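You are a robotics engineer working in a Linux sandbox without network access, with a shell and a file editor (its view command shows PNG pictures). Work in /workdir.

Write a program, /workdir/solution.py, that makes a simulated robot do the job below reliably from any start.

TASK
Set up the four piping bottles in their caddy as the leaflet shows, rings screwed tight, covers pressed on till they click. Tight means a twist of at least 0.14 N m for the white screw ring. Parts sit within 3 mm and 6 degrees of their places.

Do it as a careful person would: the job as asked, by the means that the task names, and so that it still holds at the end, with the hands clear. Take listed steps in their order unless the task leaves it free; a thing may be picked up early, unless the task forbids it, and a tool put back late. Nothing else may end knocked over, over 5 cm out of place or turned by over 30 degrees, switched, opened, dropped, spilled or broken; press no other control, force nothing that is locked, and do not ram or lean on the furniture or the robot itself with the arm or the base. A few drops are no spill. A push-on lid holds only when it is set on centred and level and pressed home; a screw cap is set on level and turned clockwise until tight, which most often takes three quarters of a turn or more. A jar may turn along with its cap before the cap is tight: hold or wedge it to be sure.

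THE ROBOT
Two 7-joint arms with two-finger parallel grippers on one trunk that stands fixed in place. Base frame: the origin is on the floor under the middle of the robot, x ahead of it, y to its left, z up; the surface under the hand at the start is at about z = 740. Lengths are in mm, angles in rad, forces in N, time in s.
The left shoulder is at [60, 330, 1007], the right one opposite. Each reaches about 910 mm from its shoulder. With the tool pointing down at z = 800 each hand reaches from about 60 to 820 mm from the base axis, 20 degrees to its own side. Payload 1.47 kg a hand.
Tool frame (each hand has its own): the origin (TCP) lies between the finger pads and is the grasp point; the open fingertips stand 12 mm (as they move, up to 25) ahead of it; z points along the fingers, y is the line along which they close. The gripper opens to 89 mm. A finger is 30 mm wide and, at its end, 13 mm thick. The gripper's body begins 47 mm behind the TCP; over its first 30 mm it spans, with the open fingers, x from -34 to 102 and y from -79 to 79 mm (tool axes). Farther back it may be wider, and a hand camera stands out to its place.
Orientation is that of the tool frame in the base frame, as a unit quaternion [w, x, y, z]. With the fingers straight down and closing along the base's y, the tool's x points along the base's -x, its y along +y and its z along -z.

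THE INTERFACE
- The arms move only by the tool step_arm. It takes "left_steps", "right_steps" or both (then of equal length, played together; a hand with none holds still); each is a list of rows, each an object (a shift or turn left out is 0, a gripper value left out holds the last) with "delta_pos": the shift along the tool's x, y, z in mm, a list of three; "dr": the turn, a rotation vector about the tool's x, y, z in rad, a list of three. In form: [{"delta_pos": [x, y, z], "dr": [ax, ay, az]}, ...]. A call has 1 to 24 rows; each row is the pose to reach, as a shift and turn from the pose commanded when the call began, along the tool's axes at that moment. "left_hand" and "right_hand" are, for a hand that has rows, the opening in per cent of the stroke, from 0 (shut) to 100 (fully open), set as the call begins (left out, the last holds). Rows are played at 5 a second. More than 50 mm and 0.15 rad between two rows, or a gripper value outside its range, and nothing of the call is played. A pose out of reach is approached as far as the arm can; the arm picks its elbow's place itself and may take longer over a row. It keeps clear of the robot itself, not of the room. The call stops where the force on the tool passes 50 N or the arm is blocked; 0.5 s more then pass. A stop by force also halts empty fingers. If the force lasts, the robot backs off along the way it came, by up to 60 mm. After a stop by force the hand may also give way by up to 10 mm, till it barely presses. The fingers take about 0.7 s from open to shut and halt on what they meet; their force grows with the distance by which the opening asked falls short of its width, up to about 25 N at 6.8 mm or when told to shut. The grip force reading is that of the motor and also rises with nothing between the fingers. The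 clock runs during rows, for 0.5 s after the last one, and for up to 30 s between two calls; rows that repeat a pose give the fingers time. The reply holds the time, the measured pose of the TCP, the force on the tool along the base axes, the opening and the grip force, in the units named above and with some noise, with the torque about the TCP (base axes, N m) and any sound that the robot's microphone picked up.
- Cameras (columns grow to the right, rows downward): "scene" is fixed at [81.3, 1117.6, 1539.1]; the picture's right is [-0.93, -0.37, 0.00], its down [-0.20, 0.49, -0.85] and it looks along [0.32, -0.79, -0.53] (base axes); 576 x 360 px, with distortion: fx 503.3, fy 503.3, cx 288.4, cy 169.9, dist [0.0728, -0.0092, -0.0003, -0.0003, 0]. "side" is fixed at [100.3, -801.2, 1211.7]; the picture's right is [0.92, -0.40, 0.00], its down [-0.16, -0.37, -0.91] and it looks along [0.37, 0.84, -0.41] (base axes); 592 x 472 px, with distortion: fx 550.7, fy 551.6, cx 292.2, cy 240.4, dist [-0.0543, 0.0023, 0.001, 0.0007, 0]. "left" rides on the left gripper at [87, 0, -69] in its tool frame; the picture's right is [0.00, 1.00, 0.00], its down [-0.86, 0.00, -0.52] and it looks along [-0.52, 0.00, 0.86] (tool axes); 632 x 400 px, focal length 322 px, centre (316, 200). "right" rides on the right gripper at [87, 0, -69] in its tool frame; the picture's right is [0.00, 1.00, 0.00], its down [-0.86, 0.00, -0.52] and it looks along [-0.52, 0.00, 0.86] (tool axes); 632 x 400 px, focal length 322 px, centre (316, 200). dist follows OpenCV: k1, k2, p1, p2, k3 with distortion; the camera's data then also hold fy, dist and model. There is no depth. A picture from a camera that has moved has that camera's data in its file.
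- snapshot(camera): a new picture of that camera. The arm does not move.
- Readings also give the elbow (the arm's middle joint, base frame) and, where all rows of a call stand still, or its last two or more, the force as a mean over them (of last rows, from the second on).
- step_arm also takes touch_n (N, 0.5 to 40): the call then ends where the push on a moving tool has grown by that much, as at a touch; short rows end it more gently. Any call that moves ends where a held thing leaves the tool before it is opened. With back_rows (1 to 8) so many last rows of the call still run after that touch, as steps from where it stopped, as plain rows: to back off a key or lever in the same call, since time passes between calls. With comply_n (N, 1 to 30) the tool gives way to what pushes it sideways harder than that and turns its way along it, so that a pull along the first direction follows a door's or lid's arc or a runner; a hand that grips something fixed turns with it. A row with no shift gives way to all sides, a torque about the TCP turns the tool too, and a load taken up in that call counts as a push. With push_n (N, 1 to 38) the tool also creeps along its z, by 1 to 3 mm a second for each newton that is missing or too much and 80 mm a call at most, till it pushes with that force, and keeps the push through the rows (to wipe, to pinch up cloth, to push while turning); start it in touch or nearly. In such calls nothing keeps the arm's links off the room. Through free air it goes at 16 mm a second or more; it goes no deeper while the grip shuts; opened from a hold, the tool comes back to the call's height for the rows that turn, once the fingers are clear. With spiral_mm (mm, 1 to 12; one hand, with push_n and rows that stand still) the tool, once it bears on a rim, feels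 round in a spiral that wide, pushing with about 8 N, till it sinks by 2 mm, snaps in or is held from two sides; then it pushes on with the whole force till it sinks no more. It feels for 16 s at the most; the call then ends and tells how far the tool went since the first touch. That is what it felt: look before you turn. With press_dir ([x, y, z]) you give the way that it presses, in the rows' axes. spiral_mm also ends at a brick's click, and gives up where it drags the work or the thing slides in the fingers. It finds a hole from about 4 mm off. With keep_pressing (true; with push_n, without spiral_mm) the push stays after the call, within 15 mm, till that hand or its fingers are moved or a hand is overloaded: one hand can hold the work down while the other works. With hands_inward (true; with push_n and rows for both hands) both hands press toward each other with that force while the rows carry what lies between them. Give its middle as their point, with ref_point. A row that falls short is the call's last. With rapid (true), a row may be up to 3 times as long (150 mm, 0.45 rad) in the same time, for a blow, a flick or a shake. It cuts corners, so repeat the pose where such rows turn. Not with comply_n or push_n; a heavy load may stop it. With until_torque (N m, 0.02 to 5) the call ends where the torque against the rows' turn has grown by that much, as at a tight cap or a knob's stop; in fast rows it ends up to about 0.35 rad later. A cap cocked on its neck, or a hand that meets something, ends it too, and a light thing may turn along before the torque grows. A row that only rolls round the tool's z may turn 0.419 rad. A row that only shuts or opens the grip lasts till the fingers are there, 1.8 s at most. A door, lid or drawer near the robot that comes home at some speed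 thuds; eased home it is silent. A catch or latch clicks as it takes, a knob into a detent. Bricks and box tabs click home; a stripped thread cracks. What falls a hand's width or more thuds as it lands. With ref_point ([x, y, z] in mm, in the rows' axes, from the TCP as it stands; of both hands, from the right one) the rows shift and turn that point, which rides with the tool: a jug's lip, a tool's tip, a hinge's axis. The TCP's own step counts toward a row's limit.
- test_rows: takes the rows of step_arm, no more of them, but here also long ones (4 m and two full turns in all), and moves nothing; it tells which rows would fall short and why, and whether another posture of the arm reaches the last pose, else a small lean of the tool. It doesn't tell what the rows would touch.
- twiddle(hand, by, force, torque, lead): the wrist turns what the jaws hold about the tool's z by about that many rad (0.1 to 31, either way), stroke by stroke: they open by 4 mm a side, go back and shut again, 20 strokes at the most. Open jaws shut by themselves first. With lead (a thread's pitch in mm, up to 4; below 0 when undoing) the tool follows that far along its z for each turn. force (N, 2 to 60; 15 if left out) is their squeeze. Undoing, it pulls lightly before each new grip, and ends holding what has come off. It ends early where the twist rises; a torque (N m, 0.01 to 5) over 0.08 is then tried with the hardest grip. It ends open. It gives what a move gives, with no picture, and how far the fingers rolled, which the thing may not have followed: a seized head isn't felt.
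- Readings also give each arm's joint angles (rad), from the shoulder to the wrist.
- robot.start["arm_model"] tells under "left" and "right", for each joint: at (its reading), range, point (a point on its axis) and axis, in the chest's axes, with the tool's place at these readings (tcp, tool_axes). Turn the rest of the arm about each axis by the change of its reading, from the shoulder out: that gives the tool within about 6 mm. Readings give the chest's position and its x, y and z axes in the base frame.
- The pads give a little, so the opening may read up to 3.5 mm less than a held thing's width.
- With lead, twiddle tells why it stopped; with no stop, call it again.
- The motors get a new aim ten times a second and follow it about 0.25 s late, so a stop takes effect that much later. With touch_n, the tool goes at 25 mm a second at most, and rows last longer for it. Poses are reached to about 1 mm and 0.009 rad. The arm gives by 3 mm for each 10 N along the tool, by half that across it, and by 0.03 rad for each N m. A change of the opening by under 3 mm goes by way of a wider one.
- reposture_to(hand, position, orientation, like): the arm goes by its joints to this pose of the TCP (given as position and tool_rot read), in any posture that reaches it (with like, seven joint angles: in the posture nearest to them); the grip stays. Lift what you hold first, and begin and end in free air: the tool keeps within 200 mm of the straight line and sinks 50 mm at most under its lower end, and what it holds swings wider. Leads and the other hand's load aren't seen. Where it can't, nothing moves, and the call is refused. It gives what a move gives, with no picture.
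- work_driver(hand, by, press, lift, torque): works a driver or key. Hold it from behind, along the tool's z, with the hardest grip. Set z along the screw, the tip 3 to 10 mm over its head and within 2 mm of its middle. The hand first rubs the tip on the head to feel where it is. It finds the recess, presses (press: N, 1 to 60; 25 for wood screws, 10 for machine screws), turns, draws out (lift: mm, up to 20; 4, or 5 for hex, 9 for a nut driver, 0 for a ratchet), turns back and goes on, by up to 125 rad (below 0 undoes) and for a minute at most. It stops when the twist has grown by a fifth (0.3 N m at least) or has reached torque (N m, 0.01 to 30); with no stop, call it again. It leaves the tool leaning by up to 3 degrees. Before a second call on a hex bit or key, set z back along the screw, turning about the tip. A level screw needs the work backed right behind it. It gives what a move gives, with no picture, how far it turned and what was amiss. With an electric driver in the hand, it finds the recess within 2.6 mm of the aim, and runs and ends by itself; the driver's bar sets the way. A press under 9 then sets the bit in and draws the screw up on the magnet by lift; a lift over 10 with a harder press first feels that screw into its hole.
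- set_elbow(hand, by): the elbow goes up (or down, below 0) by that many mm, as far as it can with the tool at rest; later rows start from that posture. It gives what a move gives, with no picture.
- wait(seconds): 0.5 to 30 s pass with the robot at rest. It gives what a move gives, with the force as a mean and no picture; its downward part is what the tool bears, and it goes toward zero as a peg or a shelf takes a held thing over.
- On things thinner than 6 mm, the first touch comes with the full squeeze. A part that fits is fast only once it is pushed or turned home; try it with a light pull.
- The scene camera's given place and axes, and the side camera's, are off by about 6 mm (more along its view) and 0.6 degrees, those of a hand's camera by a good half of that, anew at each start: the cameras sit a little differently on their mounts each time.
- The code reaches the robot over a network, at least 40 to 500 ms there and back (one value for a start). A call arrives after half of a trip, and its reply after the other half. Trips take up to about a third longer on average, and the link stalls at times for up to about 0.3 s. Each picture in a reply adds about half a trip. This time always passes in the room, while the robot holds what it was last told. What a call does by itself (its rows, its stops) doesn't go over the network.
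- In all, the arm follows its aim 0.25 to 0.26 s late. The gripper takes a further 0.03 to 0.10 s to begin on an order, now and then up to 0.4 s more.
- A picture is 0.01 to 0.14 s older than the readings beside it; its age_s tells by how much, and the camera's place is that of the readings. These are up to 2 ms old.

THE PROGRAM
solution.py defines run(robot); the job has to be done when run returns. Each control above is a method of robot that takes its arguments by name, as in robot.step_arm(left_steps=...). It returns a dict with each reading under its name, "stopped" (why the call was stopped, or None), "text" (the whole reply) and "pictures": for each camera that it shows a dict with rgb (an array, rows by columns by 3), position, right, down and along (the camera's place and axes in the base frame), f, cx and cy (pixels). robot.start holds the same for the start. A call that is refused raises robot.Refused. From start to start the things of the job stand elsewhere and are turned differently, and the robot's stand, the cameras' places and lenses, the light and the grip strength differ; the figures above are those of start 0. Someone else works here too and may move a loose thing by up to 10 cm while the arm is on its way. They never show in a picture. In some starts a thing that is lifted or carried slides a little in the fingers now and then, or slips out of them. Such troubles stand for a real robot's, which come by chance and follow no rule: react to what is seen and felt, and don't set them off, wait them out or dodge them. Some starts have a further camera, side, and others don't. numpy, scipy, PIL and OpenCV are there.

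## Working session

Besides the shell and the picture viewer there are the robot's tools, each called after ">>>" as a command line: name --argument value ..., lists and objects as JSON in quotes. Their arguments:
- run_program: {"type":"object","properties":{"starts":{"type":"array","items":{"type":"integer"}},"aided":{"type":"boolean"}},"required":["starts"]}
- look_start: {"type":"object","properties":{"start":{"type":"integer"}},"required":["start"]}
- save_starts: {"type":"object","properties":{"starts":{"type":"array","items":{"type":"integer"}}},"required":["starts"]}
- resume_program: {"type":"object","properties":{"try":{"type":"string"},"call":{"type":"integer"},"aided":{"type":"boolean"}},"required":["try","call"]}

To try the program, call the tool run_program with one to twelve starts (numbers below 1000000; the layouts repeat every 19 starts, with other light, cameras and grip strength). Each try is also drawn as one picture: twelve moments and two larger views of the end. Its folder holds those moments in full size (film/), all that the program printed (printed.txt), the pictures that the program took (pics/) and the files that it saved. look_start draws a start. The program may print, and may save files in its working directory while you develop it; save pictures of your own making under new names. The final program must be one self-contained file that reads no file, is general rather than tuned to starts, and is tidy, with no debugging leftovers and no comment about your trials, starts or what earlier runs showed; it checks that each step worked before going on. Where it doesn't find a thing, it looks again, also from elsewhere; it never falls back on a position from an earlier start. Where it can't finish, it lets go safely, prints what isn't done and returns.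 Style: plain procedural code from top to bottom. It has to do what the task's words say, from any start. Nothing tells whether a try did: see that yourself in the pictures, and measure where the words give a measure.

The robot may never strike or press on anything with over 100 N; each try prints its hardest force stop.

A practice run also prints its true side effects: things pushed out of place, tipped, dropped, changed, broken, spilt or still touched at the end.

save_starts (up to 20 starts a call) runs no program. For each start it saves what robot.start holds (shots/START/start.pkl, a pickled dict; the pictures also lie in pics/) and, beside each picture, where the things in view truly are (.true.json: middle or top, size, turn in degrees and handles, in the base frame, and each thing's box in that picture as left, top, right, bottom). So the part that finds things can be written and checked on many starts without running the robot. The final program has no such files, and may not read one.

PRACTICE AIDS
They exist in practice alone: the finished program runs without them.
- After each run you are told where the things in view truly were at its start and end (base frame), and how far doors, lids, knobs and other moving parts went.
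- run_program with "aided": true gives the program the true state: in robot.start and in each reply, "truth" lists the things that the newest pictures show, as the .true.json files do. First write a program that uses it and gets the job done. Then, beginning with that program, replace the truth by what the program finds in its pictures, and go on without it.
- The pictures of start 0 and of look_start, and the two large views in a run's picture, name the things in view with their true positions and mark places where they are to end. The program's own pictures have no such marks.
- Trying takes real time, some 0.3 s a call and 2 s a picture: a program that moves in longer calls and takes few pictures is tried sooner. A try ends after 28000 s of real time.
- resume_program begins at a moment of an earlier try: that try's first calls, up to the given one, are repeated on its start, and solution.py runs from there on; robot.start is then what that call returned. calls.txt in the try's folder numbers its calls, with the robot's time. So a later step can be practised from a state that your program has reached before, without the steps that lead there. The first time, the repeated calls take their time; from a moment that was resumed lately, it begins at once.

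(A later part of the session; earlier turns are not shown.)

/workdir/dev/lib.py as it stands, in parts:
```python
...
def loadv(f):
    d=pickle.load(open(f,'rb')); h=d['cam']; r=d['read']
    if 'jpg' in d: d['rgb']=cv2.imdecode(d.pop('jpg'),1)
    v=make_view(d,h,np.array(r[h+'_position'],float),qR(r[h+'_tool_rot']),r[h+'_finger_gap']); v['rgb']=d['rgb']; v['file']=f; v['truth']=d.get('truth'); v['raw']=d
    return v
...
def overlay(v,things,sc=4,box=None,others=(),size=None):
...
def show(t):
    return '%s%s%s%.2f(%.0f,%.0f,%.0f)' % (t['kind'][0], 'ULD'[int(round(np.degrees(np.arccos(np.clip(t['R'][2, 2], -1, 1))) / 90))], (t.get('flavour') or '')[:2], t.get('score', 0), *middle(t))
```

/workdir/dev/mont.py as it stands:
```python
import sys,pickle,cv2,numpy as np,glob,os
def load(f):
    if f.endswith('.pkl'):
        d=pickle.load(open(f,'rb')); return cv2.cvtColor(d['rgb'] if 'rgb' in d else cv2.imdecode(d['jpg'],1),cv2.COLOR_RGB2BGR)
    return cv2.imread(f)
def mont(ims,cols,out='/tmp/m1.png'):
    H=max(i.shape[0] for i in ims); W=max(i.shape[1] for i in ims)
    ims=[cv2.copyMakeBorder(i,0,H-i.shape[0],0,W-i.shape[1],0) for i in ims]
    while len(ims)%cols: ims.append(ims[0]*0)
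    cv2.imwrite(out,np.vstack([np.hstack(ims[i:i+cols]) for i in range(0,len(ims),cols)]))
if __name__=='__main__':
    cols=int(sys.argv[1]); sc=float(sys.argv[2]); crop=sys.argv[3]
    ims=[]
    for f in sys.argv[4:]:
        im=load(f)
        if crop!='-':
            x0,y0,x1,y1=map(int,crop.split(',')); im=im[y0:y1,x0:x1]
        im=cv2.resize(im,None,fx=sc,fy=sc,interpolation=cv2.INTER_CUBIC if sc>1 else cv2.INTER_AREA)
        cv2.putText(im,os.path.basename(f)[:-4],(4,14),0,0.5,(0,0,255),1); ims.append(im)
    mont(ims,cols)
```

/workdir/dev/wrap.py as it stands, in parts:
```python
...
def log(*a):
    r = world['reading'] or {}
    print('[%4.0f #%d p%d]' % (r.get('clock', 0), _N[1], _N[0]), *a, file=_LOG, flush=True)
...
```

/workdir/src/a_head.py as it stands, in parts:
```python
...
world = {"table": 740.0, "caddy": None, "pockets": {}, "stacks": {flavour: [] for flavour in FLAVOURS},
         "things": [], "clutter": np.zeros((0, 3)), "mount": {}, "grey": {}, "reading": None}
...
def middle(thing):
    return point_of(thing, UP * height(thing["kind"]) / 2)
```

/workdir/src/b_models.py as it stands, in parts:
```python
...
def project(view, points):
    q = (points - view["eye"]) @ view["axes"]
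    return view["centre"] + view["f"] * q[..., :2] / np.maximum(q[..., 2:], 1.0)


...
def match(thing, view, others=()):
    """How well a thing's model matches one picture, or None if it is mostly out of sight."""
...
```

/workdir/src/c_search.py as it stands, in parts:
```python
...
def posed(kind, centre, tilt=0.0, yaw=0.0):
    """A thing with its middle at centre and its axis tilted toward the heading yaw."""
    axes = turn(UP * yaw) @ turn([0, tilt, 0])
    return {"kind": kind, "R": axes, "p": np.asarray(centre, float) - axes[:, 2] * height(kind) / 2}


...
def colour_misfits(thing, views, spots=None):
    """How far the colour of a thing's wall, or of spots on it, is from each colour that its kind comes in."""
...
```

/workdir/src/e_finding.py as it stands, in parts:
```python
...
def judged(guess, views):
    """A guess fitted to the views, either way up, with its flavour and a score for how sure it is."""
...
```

>>> run_program --starts '[38,40,42]'

```text
start 38: the program ran to its end; ended at 2906 s after 1308 calls; force stops 0; side effects: none; picture: runs/015_start38/film.png
truly, at the start (base frame, mm): bottle caddy middle [404.0, 111.0, 761.0], turned 89.0 degrees; toffee bottle middle [638.0, -55.0, 798.0], turned -138.0 degrees; steel star nozzle middle [665.0, -273.0, 748.0], turned -171.0 degrees; chocolate bottle middle [418.0, 433.0, 798.0], turned -113.0 degrees; steel star nozzle middle [438.0, -309.0, 760.0], turned 25.0 degrees; raspberry bottle middle [642.0, 140.0, 798.0], turned 156.0 degrees; steel star nozzle middle [325.0, -17.0, 756.0], turned 9.0 degrees; pistachio bottle middle [350.0, 327.0, 798.0], turned 94.0 degrees; steel star nozzle middle [567.0, 22.0, 756.0], turned 61.0 degrees; white screw ring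 middle [362.0, -95.0, 749.0], turned 80.0 degrees; orange tip cover middle [439.0, -90.0, 757.0], turned -10.0 degrees; white screw ring middle [486.0, -18.0, 749.0], turned -172.0 degrees; brown tip cover middle [665.0, -188.0, 757.0], turned -26.0 degrees; white screw ring middle [447.0, -377.0, 749.0], turned -179.0 degrees; pink tip cover middle [592.0, -378.0, 757.0], turned -92.0 degrees; white screw ring middle [569.0, -77.0, 749.0], turned -115.0 degrees
truly, at the end (base frame, mm): bottle caddy middle [404.0, 111.0, 761.0], turned 89.0 degrees; toffee bottle middle [450.0, -250.0, 802.0], turned -113.0 degrees; steel star nozzle middle [665.0, -273.0, 748.0], turned -171.0 degrees; chocolate bottle middle [403.0, 73.0, 806.0], turned -91.0 degrees; steel star nozzle middle [438.0, -309.0, 760.0], turned 25.0 degrees; raspberry bottle middle [404.0, 148.0, 806.0], turned 179.0 degrees; steel star nozzle middle [325.0, -17.0, 756.0], turned 9.0 degrees; pistachio bottle middle [406.0, 224.0, 806.0], turned -1.0 degrees; steel star nozzle middle [567.0, 22.0, 756.0], turned 61.0 degrees; white screw ring middle [362.0, -95.0, 749.0], turned 80.0 degrees; orange tip cover middle [439.0, -90.0, 757.0], turned -10.0 degrees; white screw ring middle [486.0, -18.0, 749.0], turned -172.0 degrees; brown tip cover middle [665.0, -188.0, 757.0], turned -26.0 degrees; white screw ring middle [447.0, -377.0, 749.0], turned -179.0 degrees; pink tip cover middle [592.0, -378.0, 757.0], turned -92.0 degrees; white screw ring middle [569.0, -77.0, 749.0], turned -115.0 degrees
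Not done: no bottle for toffee, nor any later step.

start 40: the program ran to its end; ended at 2790 s after 1556 calls; force stops 0; side effects: none; picture: runs/015_start40/film.png
truly, at the start (base frame, mm): bottle caddy middle [449.0, -35.0, 761.0], turned -87.0 degrees; toffee bottle middle [547.0, -105.0, 798.0], turned 131.0 degrees; steel star nozzle middle [530.0, -328.0, 760.0], turned -156.0 degrees; chocolate bottle middle [595.0, 136.0, 798.0], turned 115.0 degrees; steel star nozzle middle [363.0, -140.0, 756.0], turned 127.0 degrees; raspberry bottle middle [630.0, 10.0, 798.0], turned 95.0 degrees; steel star nozzle middle [690.0, -65.0, 756.0], turned -153.0 degrees; pistachio bottle middle [545.0, 63.0, 798.0], turned 3.0 degrees; steel star nozzle middle [512.0, -245.0, 760.0], turned 121.0 degrees; white screw ring middle [441.0, -291.0, 753.0], turned -64.0 degrees; orange tip cover middle [632.0, -111.0, 757.0], turned -97.0 degrees; white screw ring middle [738.0, -400.0, 749.0], turned -125.0 degrees; brown tip cover middle [633.0, -60.0, 757.0], turned 97.0 degrees; white screw ring middle [521.0, -491.0, 749.0], turned -101.0 degrees; pink tip cover middle [667.0, -186.0, 757.0], turned 77.0 degrees; white screw ring middle [496.0, -403.0, 753.0], turned -94.0 degrees
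truly, at the end (base frame, mm): bottle caddy middle [449.0, -35.0, 761.0], turned -87.0 degrees; toffee bottle middle [443.0, 77.0, 806.0], turned -177.0 degrees; steel star nozzle middle [455.0, -147.0, 870.0], turned -126.0 degrees; chocolate bottle middle [447.0, 2.0, 806.0], turned -177.0 degrees; steel star nozzle middle [447.0, 2.0, 870.0], turned 131.0 degrees; raspberry bottle middle [451.0, -73.0, 806.0], turned -177.0 degrees; steel star nozzle middle [442.0, 77.0, 870.0], turned -150.0 degrees; pistachio bottle middle [455.0, -147.0, 806.0], turned -87.0 degrees; steel star nozzle middle [451.0, -72.0, 870.0], turned -146.0 degrees; white screw ring middle [443.0, 77.0, 849.0], turned -151.0 degrees; orange tip cover middle [443.0, 77.0, 875.0], turned 20.0 degrees; white screw ring middle [447.0, 2.0, 849.0], turned 5.0 degrees; brown tip cover middle [447.0, 2.0, 875.0], turned 136.0 degrees; white screw ring middle [455.0, -147.0, 849.0], turned 70.0 degrees; pink tip cover middle [451.0, -73.0, 875.0], turned 125.0 degrees; white screw ring middle [451.0, -73.0, 849.0], turned 126.0 degrees
All four bottles are set up.

start 42: the program ran to its end; ended at 1115 s after 599 calls; force stops 0; side effects: none; picture: runs/015_start42/film.png
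truly, at the start (base frame, mm): bottle caddy middle [494.0, 98.0, 761.0], turned -68.0 degrees; toffee bottle middle [570.0, 294.0, 798.0], turned 11.0 degrees; steel star nozzle middle [514.0, -165.0, 756.0], turned -165.0 degrees; chocolate bottle middle [676.0, 278.0, 798.0], turned -26.0 degrees; steel star nozzle middle [561.0, -385.0, 760.0], turned 110.0 degrees; raspberry bottle middle [667.0, 118.0, 798.0], turned 97.0 degrees; steel star nozzle middle [628.0, -102.0, 756.0], turned 81.0 degrees; pistachio bottle middle [736.0, 72.0, 798.0], turned -64.0 degrees; steel star nozzle middle [662.0, -57.0, 756.0], turned -106.0 degrees; white screw ring middle [489.0, -262.0, 753.0], turned -134.0 degrees; orange tip cover middle [515.0, -102.0, 757.0], turned 69.0 degrees; white screw ring middle [727.0, -118.0, 749.0], turned 88.0 degrees; brown tip cover middle [447.0, -143.0, 757.0], turned 115.0 degrees; white screw ring middle [510.0, -486.0, 749.0], turned 155.0 degrees; pink tip cover middle [816.0, -365.0, 757.0], turned 160.0 degrees; white screw ring middle [621.0, -318.0, 753.0], turned 55.0 degrees
truly, at the end (base frame, mm): bottle caddy middle [494.0, 98.0, 761.0], turned -68.0 degrees; toffee bottle middle [451.0, 201.0, 806.0], turned 22.0 degrees; steel star nozzle middle [509.0, 63.0, 870.0], turned -112.0 degrees; chocolate bottle middle [480.0, 132.0, 806.0], turned 22.0 degrees; steel star nozzle middle [561.0, -385.0, 760.0], turned 110.0 degrees; raspberry bottle middle [509.0, 63.0, 806.0], turned -158.0 degrees; steel star nozzle middle [481.0, 132.0, 870.0], turned 159.0 degrees; pistachio bottle middle [536.0, -7.0, 806.0], turned 22.0 degrees; steel star nozzle middle [451.0, 201.0, 870.0], turned -142.0 degrees; white screw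 ring middle [489.0, -262.0, 753.0], turned -134.0 degrees; orange tip cover middle [515.0, -102.0, 757.0], turned 69.0 degrees; white screw ring middle [727.0, -118.0, 749.0], turned 88.0 degrees; brown tip cover middle [447.0, -143.0, 757.0], turned 115.0 degrees; white screw ring middle [510.0, -486.0, 749.0], turned 155.0 degrees; pink tip cover middle [816.0, -365.0, 757.0], turned 160.0 degrees; white screw ring middle [621.0, -318.0, 753.0], turned 55.0 degrees
Not done: no nozzle for pistachio, nor any later step.
```

```bash
cd /workdir; cat /tmp/ps.txt | cut -c1-200; cut -c1-230 runs/015_start40/log.txt | head -64; grep -E "twiddle|ring \[|press|=====" runs/015_start40/log.txt | cut -c1-250 | tail -32
```

```text
USER       PID %CPU %MEM    VSZ   RSS TTY      STAT START   TIME COMMAND
agent     3380 33.3  0.1   7112  4148 ?        R    09:44   0:00 ps aux --sort=-%cpu
               total        used        free      shared  buff/cache   available
Mem:            3987         642        3197          13         367        3345
Swap:              0           0           0
[ 107 #72 p34] stock [449.2 -35.8 739.6] -86.91591602542144 ['bUpi0.61(545,63,799)', 'bUra0.67(630,10,799)', 'bUto0.61(547,-105,799)', 'bUch0.59(595,136,799)', 'cUto0.75(632,-112,756)', 'cUpi0.72(659,-469,756)', 'cUra0.68(666,-186
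[ 107 #72 p34] ===== bottle toffee real 166 cpu 30
[ 137 #80 p37] round [ 547.2 -105.   799.2] ['bUto0.56(547,-105,798)', 'cUto0.73(632,-112,756)', 'cUch0.73(633,-60,756)']
[ 137 #80 p37] plan right [ 547.1 -104.9  825.1  310.2    0. ] 68.0 room 28.0
[ 147 #83 p37] lower right left -1.0 None [-0.3, 0.2, -0.5]
[ 147 #84 p38] hover bUto0.56(547,-105,798) shift [ 0.  -0.5 -0.5] match 0.5896077361729869
[ 154 #87 p38] lower right left 0.2 None [0.4, 0.6, 0.2]
[ 160 #92 p38] closed 44.2 28.1 [-0.1  0.5  0.3]
[ 166 #96 p39] seat caddy [-0.2 -0.1 -0.1] [0.796465625541264]
[ 171 #97 p39] lower right left -1.2 None [0.4, 0.4, -2.0]
[ 171 #98 p40] grip 0.53 [-0.9  0.1 85.4] was [-0.3  0.2 84.9] axis [   0.5   -0.3 -100. ] was [  -0.2   -0.4 -100. ] ['0.53', '0.51', '0.38', '0.37', '0.23']
[ 171 #98 p40] seat caddy [-0.3 -0.2  0. ] [0.7440081650853213]
[ 178 #102 p40] lower right left 5.7 stopped in row 19 (right hand): the force on the t [1.8, -0.5, -1.2]
[ 183 #105 p41] seated bottle [ 0.4 -0.2  0. ] 0.5085884280253085
[ 183 #105 p41] ===== bottle chocolate real 237 cpu 32
[ 197 #113 p44] round [594.8 136.1 799.1] ['bUpi0.59(545,63,799)', 'bUch0.61(595,136,799)']
[ 197 #113 p44] plan left [595.2 136.2 825.5  24.8   0. ] 68.0 room 20.1
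[ 206 #116 p44] lower left left 0.3 None [0.4, -0.3, 1.1]
[ 206 #117 p45] hover bUch0.61(595,136,799) shift [ 0.3  0.1 -0.4] match 0.6129711068956791
[ 211 #119 p45] lower left left 0.4 None [0.1, 1.1, -0.2]
[ 215 #122 p45] closed 43.9 27.3 [0.5 0.2 0.1]
[ 222 #126 p46] seat caddy [ 0.7  0.2 -0. ] [0.7870053494963889]
[ 227 #127 p46] lower left left -0.5 None [-0.2, 0.0, -2.5]
[ 227 #128 p47] grip 0.46 [-0.6  0.1 86.3] was [ 0.3  0.2 84.5] axis [  -0.1   -0.5 -100. ] was [   0.3   -0.3 -100. ] ['0.46', '0.29', '0.32', '0.28', '0.23']
[ 227 #128 p47] seat caddy [-0.1  0.3 -0. ] [None]
[ 250 #141 p52] seat caddy [ 0.5 -0.3 -0. ] [0.8401793084921807]
[ 254 #142 p52] lower left left -0.4 None [0.7, 0.2, -1.4]
[ 254 #143 p53] grip 0.49 [-1.3  0.  89.8] was [-0.6  0.1 86.3] axis [   0.5   -0.2 -100. ] was [  -0.1   -0.5 -100. ] ['0.49', '0.47', '0.26', '0.30', '0.18']
[ 254 #143 p53] seat caddy [-0.   0.6 -0.1] [None]
[ 278 #156 p58] seat caddy [ 0.  -0.2 -0. ] [0.8254865734408889]
[ 282 #157 p58] lower left left 0.2 None [-0.6, 0.4, -2.1]
[ 282 #158 p59] grip 0.47 [-2.   0.1 92. ] was [-1.3  0.  89.8] axis [   2.    -0.3 -100. ] was [   0.5   -0.2 -100. ] ['0.47', '0.45', '0.33', '0.30', '0.26']
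[ 282 #158 p59] seat caddy [ 0.3  0.4 -0.1] [None]
[ 296 #169 p64] grip 0.54 [-0.9 -0.6 92.4] was [ 0.3  0.2 84.5] axis [   0.6    0.5 -100. ] was [   0.3   -0.3 -100. ] ['0.38', '0.54', '0.54', '0.41', '0.23']
[ 296 #170 p64] put down [599.6 150.3 836.5  15.9   0.4] False
[ 307 #173 p64] lower left left 1.0 None [0.7, 0.0, -1.0]
[ 308 #174 p64] lower left left 13.8 stopped in row 6 (left hand): the force on the too [0.2, 0.4, -1.9]
[ 316 #179 p64] ===== bottle chocolate real 390 cpu 42
[ 328 #186 p67] round [598.8 149.5 797.2] ['bUpi0.59(546,62,798)', 'bUch0.60(598,150,799)']
[ 328 #186 p67] plan left [598.1 149.7 825.4  14.5   0. ] 68.0 room 30.0
[ 336 #189 p67] lower left left -0.2 None [0.1, 0.4, -0.3]
[ 336 #190 p68] hover bUch0.60(598,150,799) shift [ 0.8  0.1 -0.4] match 0.6335547091158396
[ 344 #194 p68] lower left left 0.2 None [0.2, -0.2, -0.4]
[ 347 #196 p68] closed 44.1 26.8 [ 0.1 -0.1  0.4]
[ 355 #200 p69] seat caddy [ 0.6 -0.4 -0. ] [0.7941528413576996]
[ 359 #201 p69] lower left left 0.6 None [0.0, 0.7, -0.3]
[ 359 #202 p70] grip 0.46 [-1.2  0.1 85.6] was [ 0.1  0.  84.8] axis [   0.2   -0.5 -100. ] was [   0.   -0. -100.] ['0.46', '0.30', '0.28', '0.30', '0.23']
[ 359 #202 p70] seat caddy [-0.   0.6 -0.1] [None]
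[ 383 #215 p75] seat caddy [ 0.4 -0.2 -0. ] [0.8313070661816077]
[ 387 #216 p75] lower left left 0.5 None [-0.4, -0.4, -1.4]
[ 387 #217 p76] grip 0.46 [-0.8  0.4 89.9] was [-1.2  0.1 85.6] axis [   0.1   -0.8 -100. ] was [   0.2   -0.5 -100. ] ['0.46', '0.46', '0.31', '0.30', '0.15']
[ 387 #217 p76] seat caddy [ 0.   0.4 -0.1] [None]
[ 411 #230 p81] seat caddy [ 0.5 -0.3 -0. ] [0.7764333533519509]
[ 415 #231 p81] lower left left -0.9 None [-0.3, 0.3, -0.8]
[ 415 #232 p82] grip 0.50 [ 0.1  0.  98.8] was [-0.8  0.4 89.9] axis [  -0.3   -0.2 -100. ] was [   0.1   -0.8 -100. ] ['0.26', '0.50', '0.47', '0.22', '0.20']
[ 415 #232 p82] seat caddy [-0.   0.4 -0. ] [None]
[ 429 #243 p87] grip 0.55 [ 2.4 -0.8 98.9] was [ 0.1  0.  84.8] axis [ -3.3   0.8 -99.9] was [   0.   -0. -100.] ['0.28', '0.27', '0.55', '0.20', '0.17']
[ 429 #244 p87] put down [599.1 150.1 843.1  15.9  -1.9] False
[ 440 #247 p87] lower left left 0.7 None [0.0, 0.2, -3.0]
[ 442 #248 p87] lower left left 9.1 stopped in row 9 (left hand): the force on the too [-0.1, -0.1, -1.7]
[ 450 #253 p87] ===== bottle chocolate real 548 cpu 53
[ 462 #260 p90] round [599.9 149.4 797.2] ['bUpi0.59(545,63,799)', 'bUch0.60(599,149,799)']
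[ 462 #260 p90] plan left [599.4 148.9 825.4  14.3   0. ] 68.0 room 30.0
[ 470 #263 p90] lower left left 0.4 None [0.6, 0.1, 0.9]
[1992 #1290 p259] seated ring [ 0.   0.1 -4. ] 0.4068960818481204
[1992 #1290 p259] ===== tighten chocolate real 2393 cpu 121
[2071 #1299 p260] twiddle ['clock: 2071.1', 'fingers rolled: 18.85', 'strokes: 7'] [ 0.2 -1.5 -3.4]
[2075 #1302 p261] ring [-0.2 -0.1 98.5] 0.3746740489145389
[2075 #1302 p261] ===== tighten chocolate real 2495 cpu 122
[2142 #1315 p262] twiddle ['clock: 2142.1', 'fingers rolled: 9.931', 'strokes: 6', 'stopped: the twist at the wrist rose to the torque asked for'] [ 0.2  0.4 -2.5]
[2146 #1318 p263] ring [ 0.1 -0.1 90.1] 0.3823867006904257
[2146 #1318 p263] ===== ring raspberry real 2605 cpu 123
[2205 #1350 p270] seated ring [ 0.  -0.1 -1.2] 0.5172169831475375
[2205 #1350 p270] ===== tighten raspberry real 2688 cpu 128
[2285 #1362 p271] twiddle ['clock: 2285.3', 'fingers rolled: 18.675', 'strokes: 7'] [ 1.2  1.  -5.1]
[2289 #1365 p272] ring [ 0.1 -0.1 96.1] 0.37844356622772424
[2289 #1365 p272] ===== tighten raspberry real 2817 cpu 129
[2352 #1374 p273] twiddle ['clock: 2351.5', 'fingers rolled: 10.21', 'strokes: 6', 'stopped: the twist at the wrist rose to the torque asked for'] [ 0.3  0.6 -3.2]
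[2356 #1377 p274] ring [-0.1  0.3 91.4] 0.4237097889157908
[2356 #1377 p274] ===== ring pistachio real 2896 cpu 130
[2409 #1404 p281] seated ring [-0.2 -0.1 -1.1] 0.4700830263028205
[2409 #1404 p281] ===== tighten pistachio real 2967 cpu 137
[2484 #1414 p282] twiddle ['clock: 2484.0', 'fingers rolled: 18.5', 'strokes: 7'] [ 1.2  1.3 -3.8]
[2488 #1417 p283] ring [ 0.2 -0.1 97.2] 0.3665443403110138
[2488 #1417 p283] ===== tighten pistachio real 3074 cpu 138
[2554 #1430 p284] twiddle ['clock: 2554.0', 'fingers rolled: 10.472', 'strokes: 6', 'stopped: the twist at the wrist rose to the torque asked for'] [ 0.8  0.5 -3.2]
[2558 #1433 p285] ring [ 0.1 -0.  89.7] 0.44689550644827214
[2558 #1433 p285] ===== cover toffee real 3196 cpu 138
[2613 #1461 p291] press left 9.1 [-0.6, -3.2, 12.8] True
[2618 #1464 p292] ===== cover chocolate real 3296 cpu 143
[2667 #1491 p298] press left 7.6 [-5.2, -1.1, 13.0] True
[2672 #1494 p299] ===== cover raspberry real 3383 cpu 147
[2725 #1522 p305] press left 8.7 [-3.2, -0.8, 15.5] True
[2729 #1525 p306] ===== cover pistachio real 3472 cpu 153
[2780 #1551 p312] press left 8.7 [-4.6, -0.5, 18.1] True
[2790 #1556 p313] ===== end real 3567 cpu 159
```

```bash
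cd /workdir; cat > dev/lg.sh <<'E'
#!/bin/bash
# lg.sh run from to : condensed log
awk -v a=${2:-0} -v b=${3:-99999} '{ if (match($0,/#[0-9]+/)) {n=substr($0,RSTART+1,RLENGTH-1)+0}; if (n>=a && n<=b) print }' runs/$1/log.txt | sed -E 's/^\[ *[0-9]+ /[/; s/([0-9]\.[0-9]{2})[0-9]+/\1/g; s/stopped in row [0-9]+ \((left|right) hand\): the force on the t[a-z]*/TOUCH/; s/ +/ /g; s/'"'"'//g' | cut -c1-${W:-170}
E
chmod +x dev/lg.sh; grep -E "=====" runs/015_start40/log.txt | cut -c1-70 | awk '{printf "%s %s %s %s %s| ", $(NF-8),$(NF-5),$(NF-4),$(NF-2),""}'; echo; dev/lg.sh 015_start40 1431 1465; echo; dev/lg.sh 015_start42 480 600
```

```text
#72 bottle toffee 166 | #105 bottle chocolate 237 | #179 bottle chocolate 390 | #253 bottle chocolate 548 | #355 bottle raspberry 741 | #390 bottle pistachio 792 | #499 bottle pistachio 914 | #615 bottle pistachio 1102 | #731 bottle pistachio 1280 | #843 bottle pistachio 1450 | #958 bottle pistachio 1609 | #1065 bottle pistachio 1763 | #1093 nozzle toffee 1833 | #1121 nozzle chocolate 1890 | #1150 nozzle raspberry 1949 | #1178 nozzle pistachio 2010 | #1204 ring toffee 2061 | #1232 tighten toffee 2125 | #1246 tighten toffee 2247 | #1257 ring chocolate 2325 | #1290 tighten chocolate 2393 | #1302 tighten chocolate 2495 | #1318 ring raspberry 2605 | #1350 tighten raspberry 2688 | #1365 tighten raspberry 2817 | #1377 ring pistachio 2896 | #1404 tighten pistachio 2967 | #1417 tighten pistachio 3074 | #1433 cover toffee 3196 | #1464 cover chocolate 3296 | #1494 cover raspberry 3383 | #1525 cover pistachio 3472 | [2790 ===== end 3567 | 
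[#1433 p285] ring [ 0.1 -0. 89.7] 0.44
[#1433 p285] ===== cover toffee real 3196 cpu 138
[#1439 p288] round [ 631.5 -111.6 755.8] [cUra0.68(666,-186,756), cUto0.74(631,-112,756), cUch0.72(633,-60,756)]
[#1439 p288] plan right [ 631.4 -111.7 775.5 240. 0. ] 48.0 room 16.2
[#1443 p288] lower right left 0.6 None [0.9, -0.3, -0.7]
[#1444 p289] hover cUto0.74(631,-112,756) shift [-0. 0.7 0.1] match 0.82
[#1446 p289] lower right left -0.2 None [-0.1, 0.7, -0.6]
[#1447 p289] closed 24.2 27.7 [-0. 0.4 -0.1]
[#1451 p290] seat bottle [ 0.6 -0.9 0. ] [0.44]
[#1452 p290] lower right left 0.1 None [0.1, -0.2, 0.0]
[#1453 p291] grip 0.70 [ 0.6 -0.5 35.3] was [-0.2 0.1 35.8] axis [ 0.1 -0.3 -100. ] was [ -0.2 -0.4 -100. ] [0.70, 0.68, 0.12, 0.68, 0.68]
[#1453 p291] seat bottle [-0.1 0.1 -0. ] [0.45]
[#1460 p291] lower right left 11.6 TOUCH [-0.5, -0.4, 1.0]
[#1461 p291] press left 9.1 [-0.6, -3.2, 12.8] True
[#1464 p292] seated cover [-0.1 0.3 -0.8] 0.83
[#1464 p292] ===== cover chocolate real 3296 cpu 143

[#517 p191] survey [cUra0.62(816,-365,758), cUpi0.73(659,-169,757), rU0.68(728,-118,750), cUto0.77(516,-102,757), rU0.71(511,-486,751), rU0.75(621,-318,754), nU0.45(561,-
[#523 p194] round [ 561.2 -384.8 761. ] [rU0.70(511,-487,749), rU0.74(622,-318,753), nU0.38(561,-385,761)]
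[#529 p197] round [ 467.5 -241.4 758.3] [cUch0.72(448,-143,756), rU0.76(490,-262,753), nU0.27(468,-241,758)]
[#535 p200] round [ 341.5 -158.7 755.7] [cUch0.73(448,-143,756)]
[#585 p224] survey [cUra0.63(816,-365,757), cUpi0.74(659,-169,756), rU0.67(727,-118,749), cUto0.78(516,-102,757), rU0.65(511,-486,750), rU0.76(621,-318,754), nU0.41(562,-
[#591 p227] round [ 561.5 -385. 760.5] [rU0.69(511,-487,749), rU0.73(622,-318,753), nU0.38(561,-385,760)]
[#597 p230] round [ 466.8 -241.7 757.7] [rU0.76(490,-262,753), cUch0.72(448,-143,756), nU0.28(467,-241,758)]
[#599 p230] ===== end real 1165 cpu 126
```

```bash
cd /workdir; grep -E "=====" runs/015_start38/log.txt | cut -c1-70 | awk '{printf "%s %s %s %s %s| ", $(NF-8),$(NF-5),$(NF-4),$(NF-2),""}'; echo; dev/lg.sh 015_start38 1220 1310; for r in 38 40 42; do grep -h "seat " runs/015_start$r/log.txt | sed -E 's/.*seat ([a-z]+) .*\] \[(None|0\.[0-9]).*/\1 \2/' | sort | uniq -c | tr '\n' ' '; echo; done
```

```text
#72 bottle pistachio 187 | #100 bottle raspberry 258 | #128 bottle chocolate 313 | #157 bottle toffee 367 | #229 bottle toffee 549 | #302 bottle toffee 699 | #371 bottle toffee 847 | #447 bottle toffee 1028 | #520 bottle toffee 1238 | #592 bottle toffee 1430 | #663 bottle toffee 1615 | #731 bottle toffee 1804 | #805 bottle toffee 2011 | #869 bottle toffee 2177 | #943 bottle toffee 2381 | #1012 bottle toffee 2590 | #1084 bottle toffee 2832 | #1156 bottle toffee 3035 | #1232 bottle toffee 3306 | [2905 ===== end 3569 | 
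[#1222 p393] grip 0.48 [-1. -0.4 84.1] was [-0. 0.4 83.8] axis [ 0.3 -0.1 -100. ] was [ 0.3 -0.7 -100. ] [0.48, 0.32, 0.38, 0.32, 0.29]
[#1223 p393] put down [ 449.6 -249.3 828.1 -22.8 0.2] False
[#1226 p393] lower right left -1.1 None [-0.5, 0.8, -1.7]
[#1227 p393] lower right left 12.7 TOUCH [0.0, 0.2, 0.3]
[#1232 p393] ===== bottle toffee real 3306 cpu 307
[#1239 p396] round [ 450.1 -250.1 797.2] [cUpi0.65(508,-153,760), nU0.32(437,-308,760), bUto0.60(449,-249,802)]
[#1239 p396] plan right [ 449.3 -249.1 829. 337.6 0. ] 68.0 room 30.0
[#1242 p396] lower right left -0.3 None [-0.9, -0.9, -0.4]
[#1243 p397] hover bUto0.60(449,-249,802) shift [ 0.4 -0.1 -0.3] match 0.74
[#1247 p397] lower right left -1.3 None [-0.4, -0.7, -0.5]
[#1249 p397] closed 44.1 27.9 [-0.5 0. -0.2]
[#1253 p398] seat caddy [ 0. 0.6 -0. ] [0.80]
[#1254 p398] lower right left -1.6 None [0.2, -0.1, -1.5]
[#1255 p399] grip 0.46 [-3.3 -0.7 84.4] was [-0.5 -0.3 84.1] axis [ 2.3 0.3 -100. ] was [ 0.1 0.6 -100. ] [0.46, 0.31, 0.25, 0.28, 0.21]
[#1255 p399] seat caddy [-0.1 0. -0. ] [None]
[#1268 p404] seat caddy [ 0.1 0.7 -0. ] [0.74]
[#1269 p404] lower right left 1.5 None [-0.9, -0.9, -1.1]
[#1270 p405] grip 0.49 [-2.6 -1. 84.4] was [-3.3 -0.7 84.4] axis [ 1.2 0.2 -100. ] was [ 2.3 0.3 -100. ] [0.49, 0.32, 0.33, 0.27, 0.22]
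[#1270 p405] seat caddy [-0.2 0.2 -0. ] [None]
[#1283 p410] seat caddy [-0.1 -1.1 0. ] [0.77]
[#1284 p410] lower right left 0.4 None [0.0, 0.3, -0.9]
[#1285 p411] grip 0.47 [-2.9 -0.9 84.4] was [-2.6 -1. 84.4] axis [ 1.4 0.2 -100. ] was [ 1.2 0.2 -100. ] [0.47, 0.32, 0.26, 0.32, 0.21]
[#1285 p411] seat caddy [ 0.1 1.8 -0.1] [None]
[#1296 p416] grip 0.45 [-1.5 -1. 84.4] was [-0.5 -0.3 84.1] axis [ 0.2 0.6 -100. ] was [ 0.1 0.6 -100. ] [0.45, 0.34, 0.36, 0.35, 0.21]
[#1297 p416] put down [ 449.1 -248.8 828.5 -22.8 0.1] False
[#1300 p416] lower right left 0.7 None [0.2, -1.4, -2.3]
[#1301 p416] lower right left 12.5 TOUCH [-0.4, 0.2, -2.0]
[#1308 p416] ===== end real 3569 cpu 332
      1 caddy 0.5       1 caddy 0.6      28 caddy 0.7      17 caddy 0.8      48 caddy None 
     17 bottle 0.4      13 bottle 0.5       2 bottle 0.6       1 caddy 0.4       2 caddy 0.5      32 caddy 0.6      25 caddy 0.7       9 caddy 0.8      10 caddy None 
      6 bottle 0.5       1 bottle None       2 caddy 0.5       2 caddy 0.6       4 caddy 0.8 
```

```bash
cd /workdir; cat >> dev/lib.py <<'E'
def setw(run,call):
    f=max((f for f in glob.glob('/workdir/runs/%s/w*.pk'%run) if int(f[-7:-3])<=call)); world.update(pickle.load(open(f,'rb')))
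def pv(run,*ns): return [loadv(glob.glob('/workdir/runs/%s/s%03d_*.pkl'%(run,n))[0]) for n in ns]
def kept(run,n,tag='*'): return [(f.split('_')[-1][:-3],)+pickle.load(open(f,'rb')) for f in sorted(glob.glob('/workdir/runs/%s/k%03d_%s.pk'%(run,n,tag)))]
E
cat > /tmp/t16.py <<'E'
exec(open('/workdir/dev/lib.py').read())
run='015_start42'; setw(run,500)
vs=pv(run,192,193,194); t=judged(posed('nozzle',(561,-385,760)),vs); print(show(t),[match(t,v) for v in vs],colour_misfits(t,vs))
ims=[overlay(v,[t],size=260) for v in vs]
for v in vs:
    c=project(v,middle(t)); ims.append(overlay(v,[],box=(int(c[0])-30,int(c[1])-30,60,60),size=260))
vs=pv(run,195,196,197); t=judged(posed('nozzle',(468,-241,758)),vs)
ims+=[overlay(v,[t],size=260) for v in vs]
import subprocess
for l in open('runs/015_start40/log.txt'):
    if ' hover n' in l or 'round' in l and ' nU' in l.replace("'"," "): print(l[:220].strip())
mont(ims,6)
E
python3 /tmp/t16.py
```

```text
nU0.38(561,-385,760) [0.3287021817353092, 0.4582073378113609, 0.45308773591938095] {None: 0.07716488867159967}
[ 642 #362 p123] round [630.4   9.3 798.2] ['nU0.50(691,-66,755)', 'cUto0.73(632,-112,755)', 'cUch0.75(633,-60,756)', 'bUra0.60(630,10,799)', 'bUpi0.58(545,63,798)']
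[1540 #1101 p216] round [691.2 -65.9 755. ] ['nU0.50(690,-66,756)', 'cUra0.68(666,-186,756)', 'cUto0.73(631,-112,756)', 'cUch0.73(633,-60,756)']
[1551 #1106 p217] hover nU0.50(690,-66,756) shift [-0.6  0.1  0. ] match 0.5506403572825325
[1585 #1127 p223] round [ 362.7 -140.9  755.6] ['nU0.47(362,-141,755)']
[1602 #1132 p224] hover nU0.47(362,-141,755) shift [1.1 0.  0.1] match 0.5331018183899886
[1642 #1157 p230] round [ 511.6 -245.2  759.6] ['rU0.74(440,-291,753)', 'nU0.55(511,-245,760)', 'nU0.43(529,-328,760)']
[1657 #1162 p231] hover nU0.55(511,-245,760) shift [-0.1  0.4 -0. ] match 0.5507816827379619
[1693 #1184 p237] round [ 529.4 -328.   760.5] ['rU0.72(495,-403,753)', 'rU0.74(441,-291,753)', 'nU0.46(530,-328,760)']
[1705 #1189 p238] hover nU0.46(530,-328,760) shift [-0.4  0.2  0. ] match 0.4804340177975364
```

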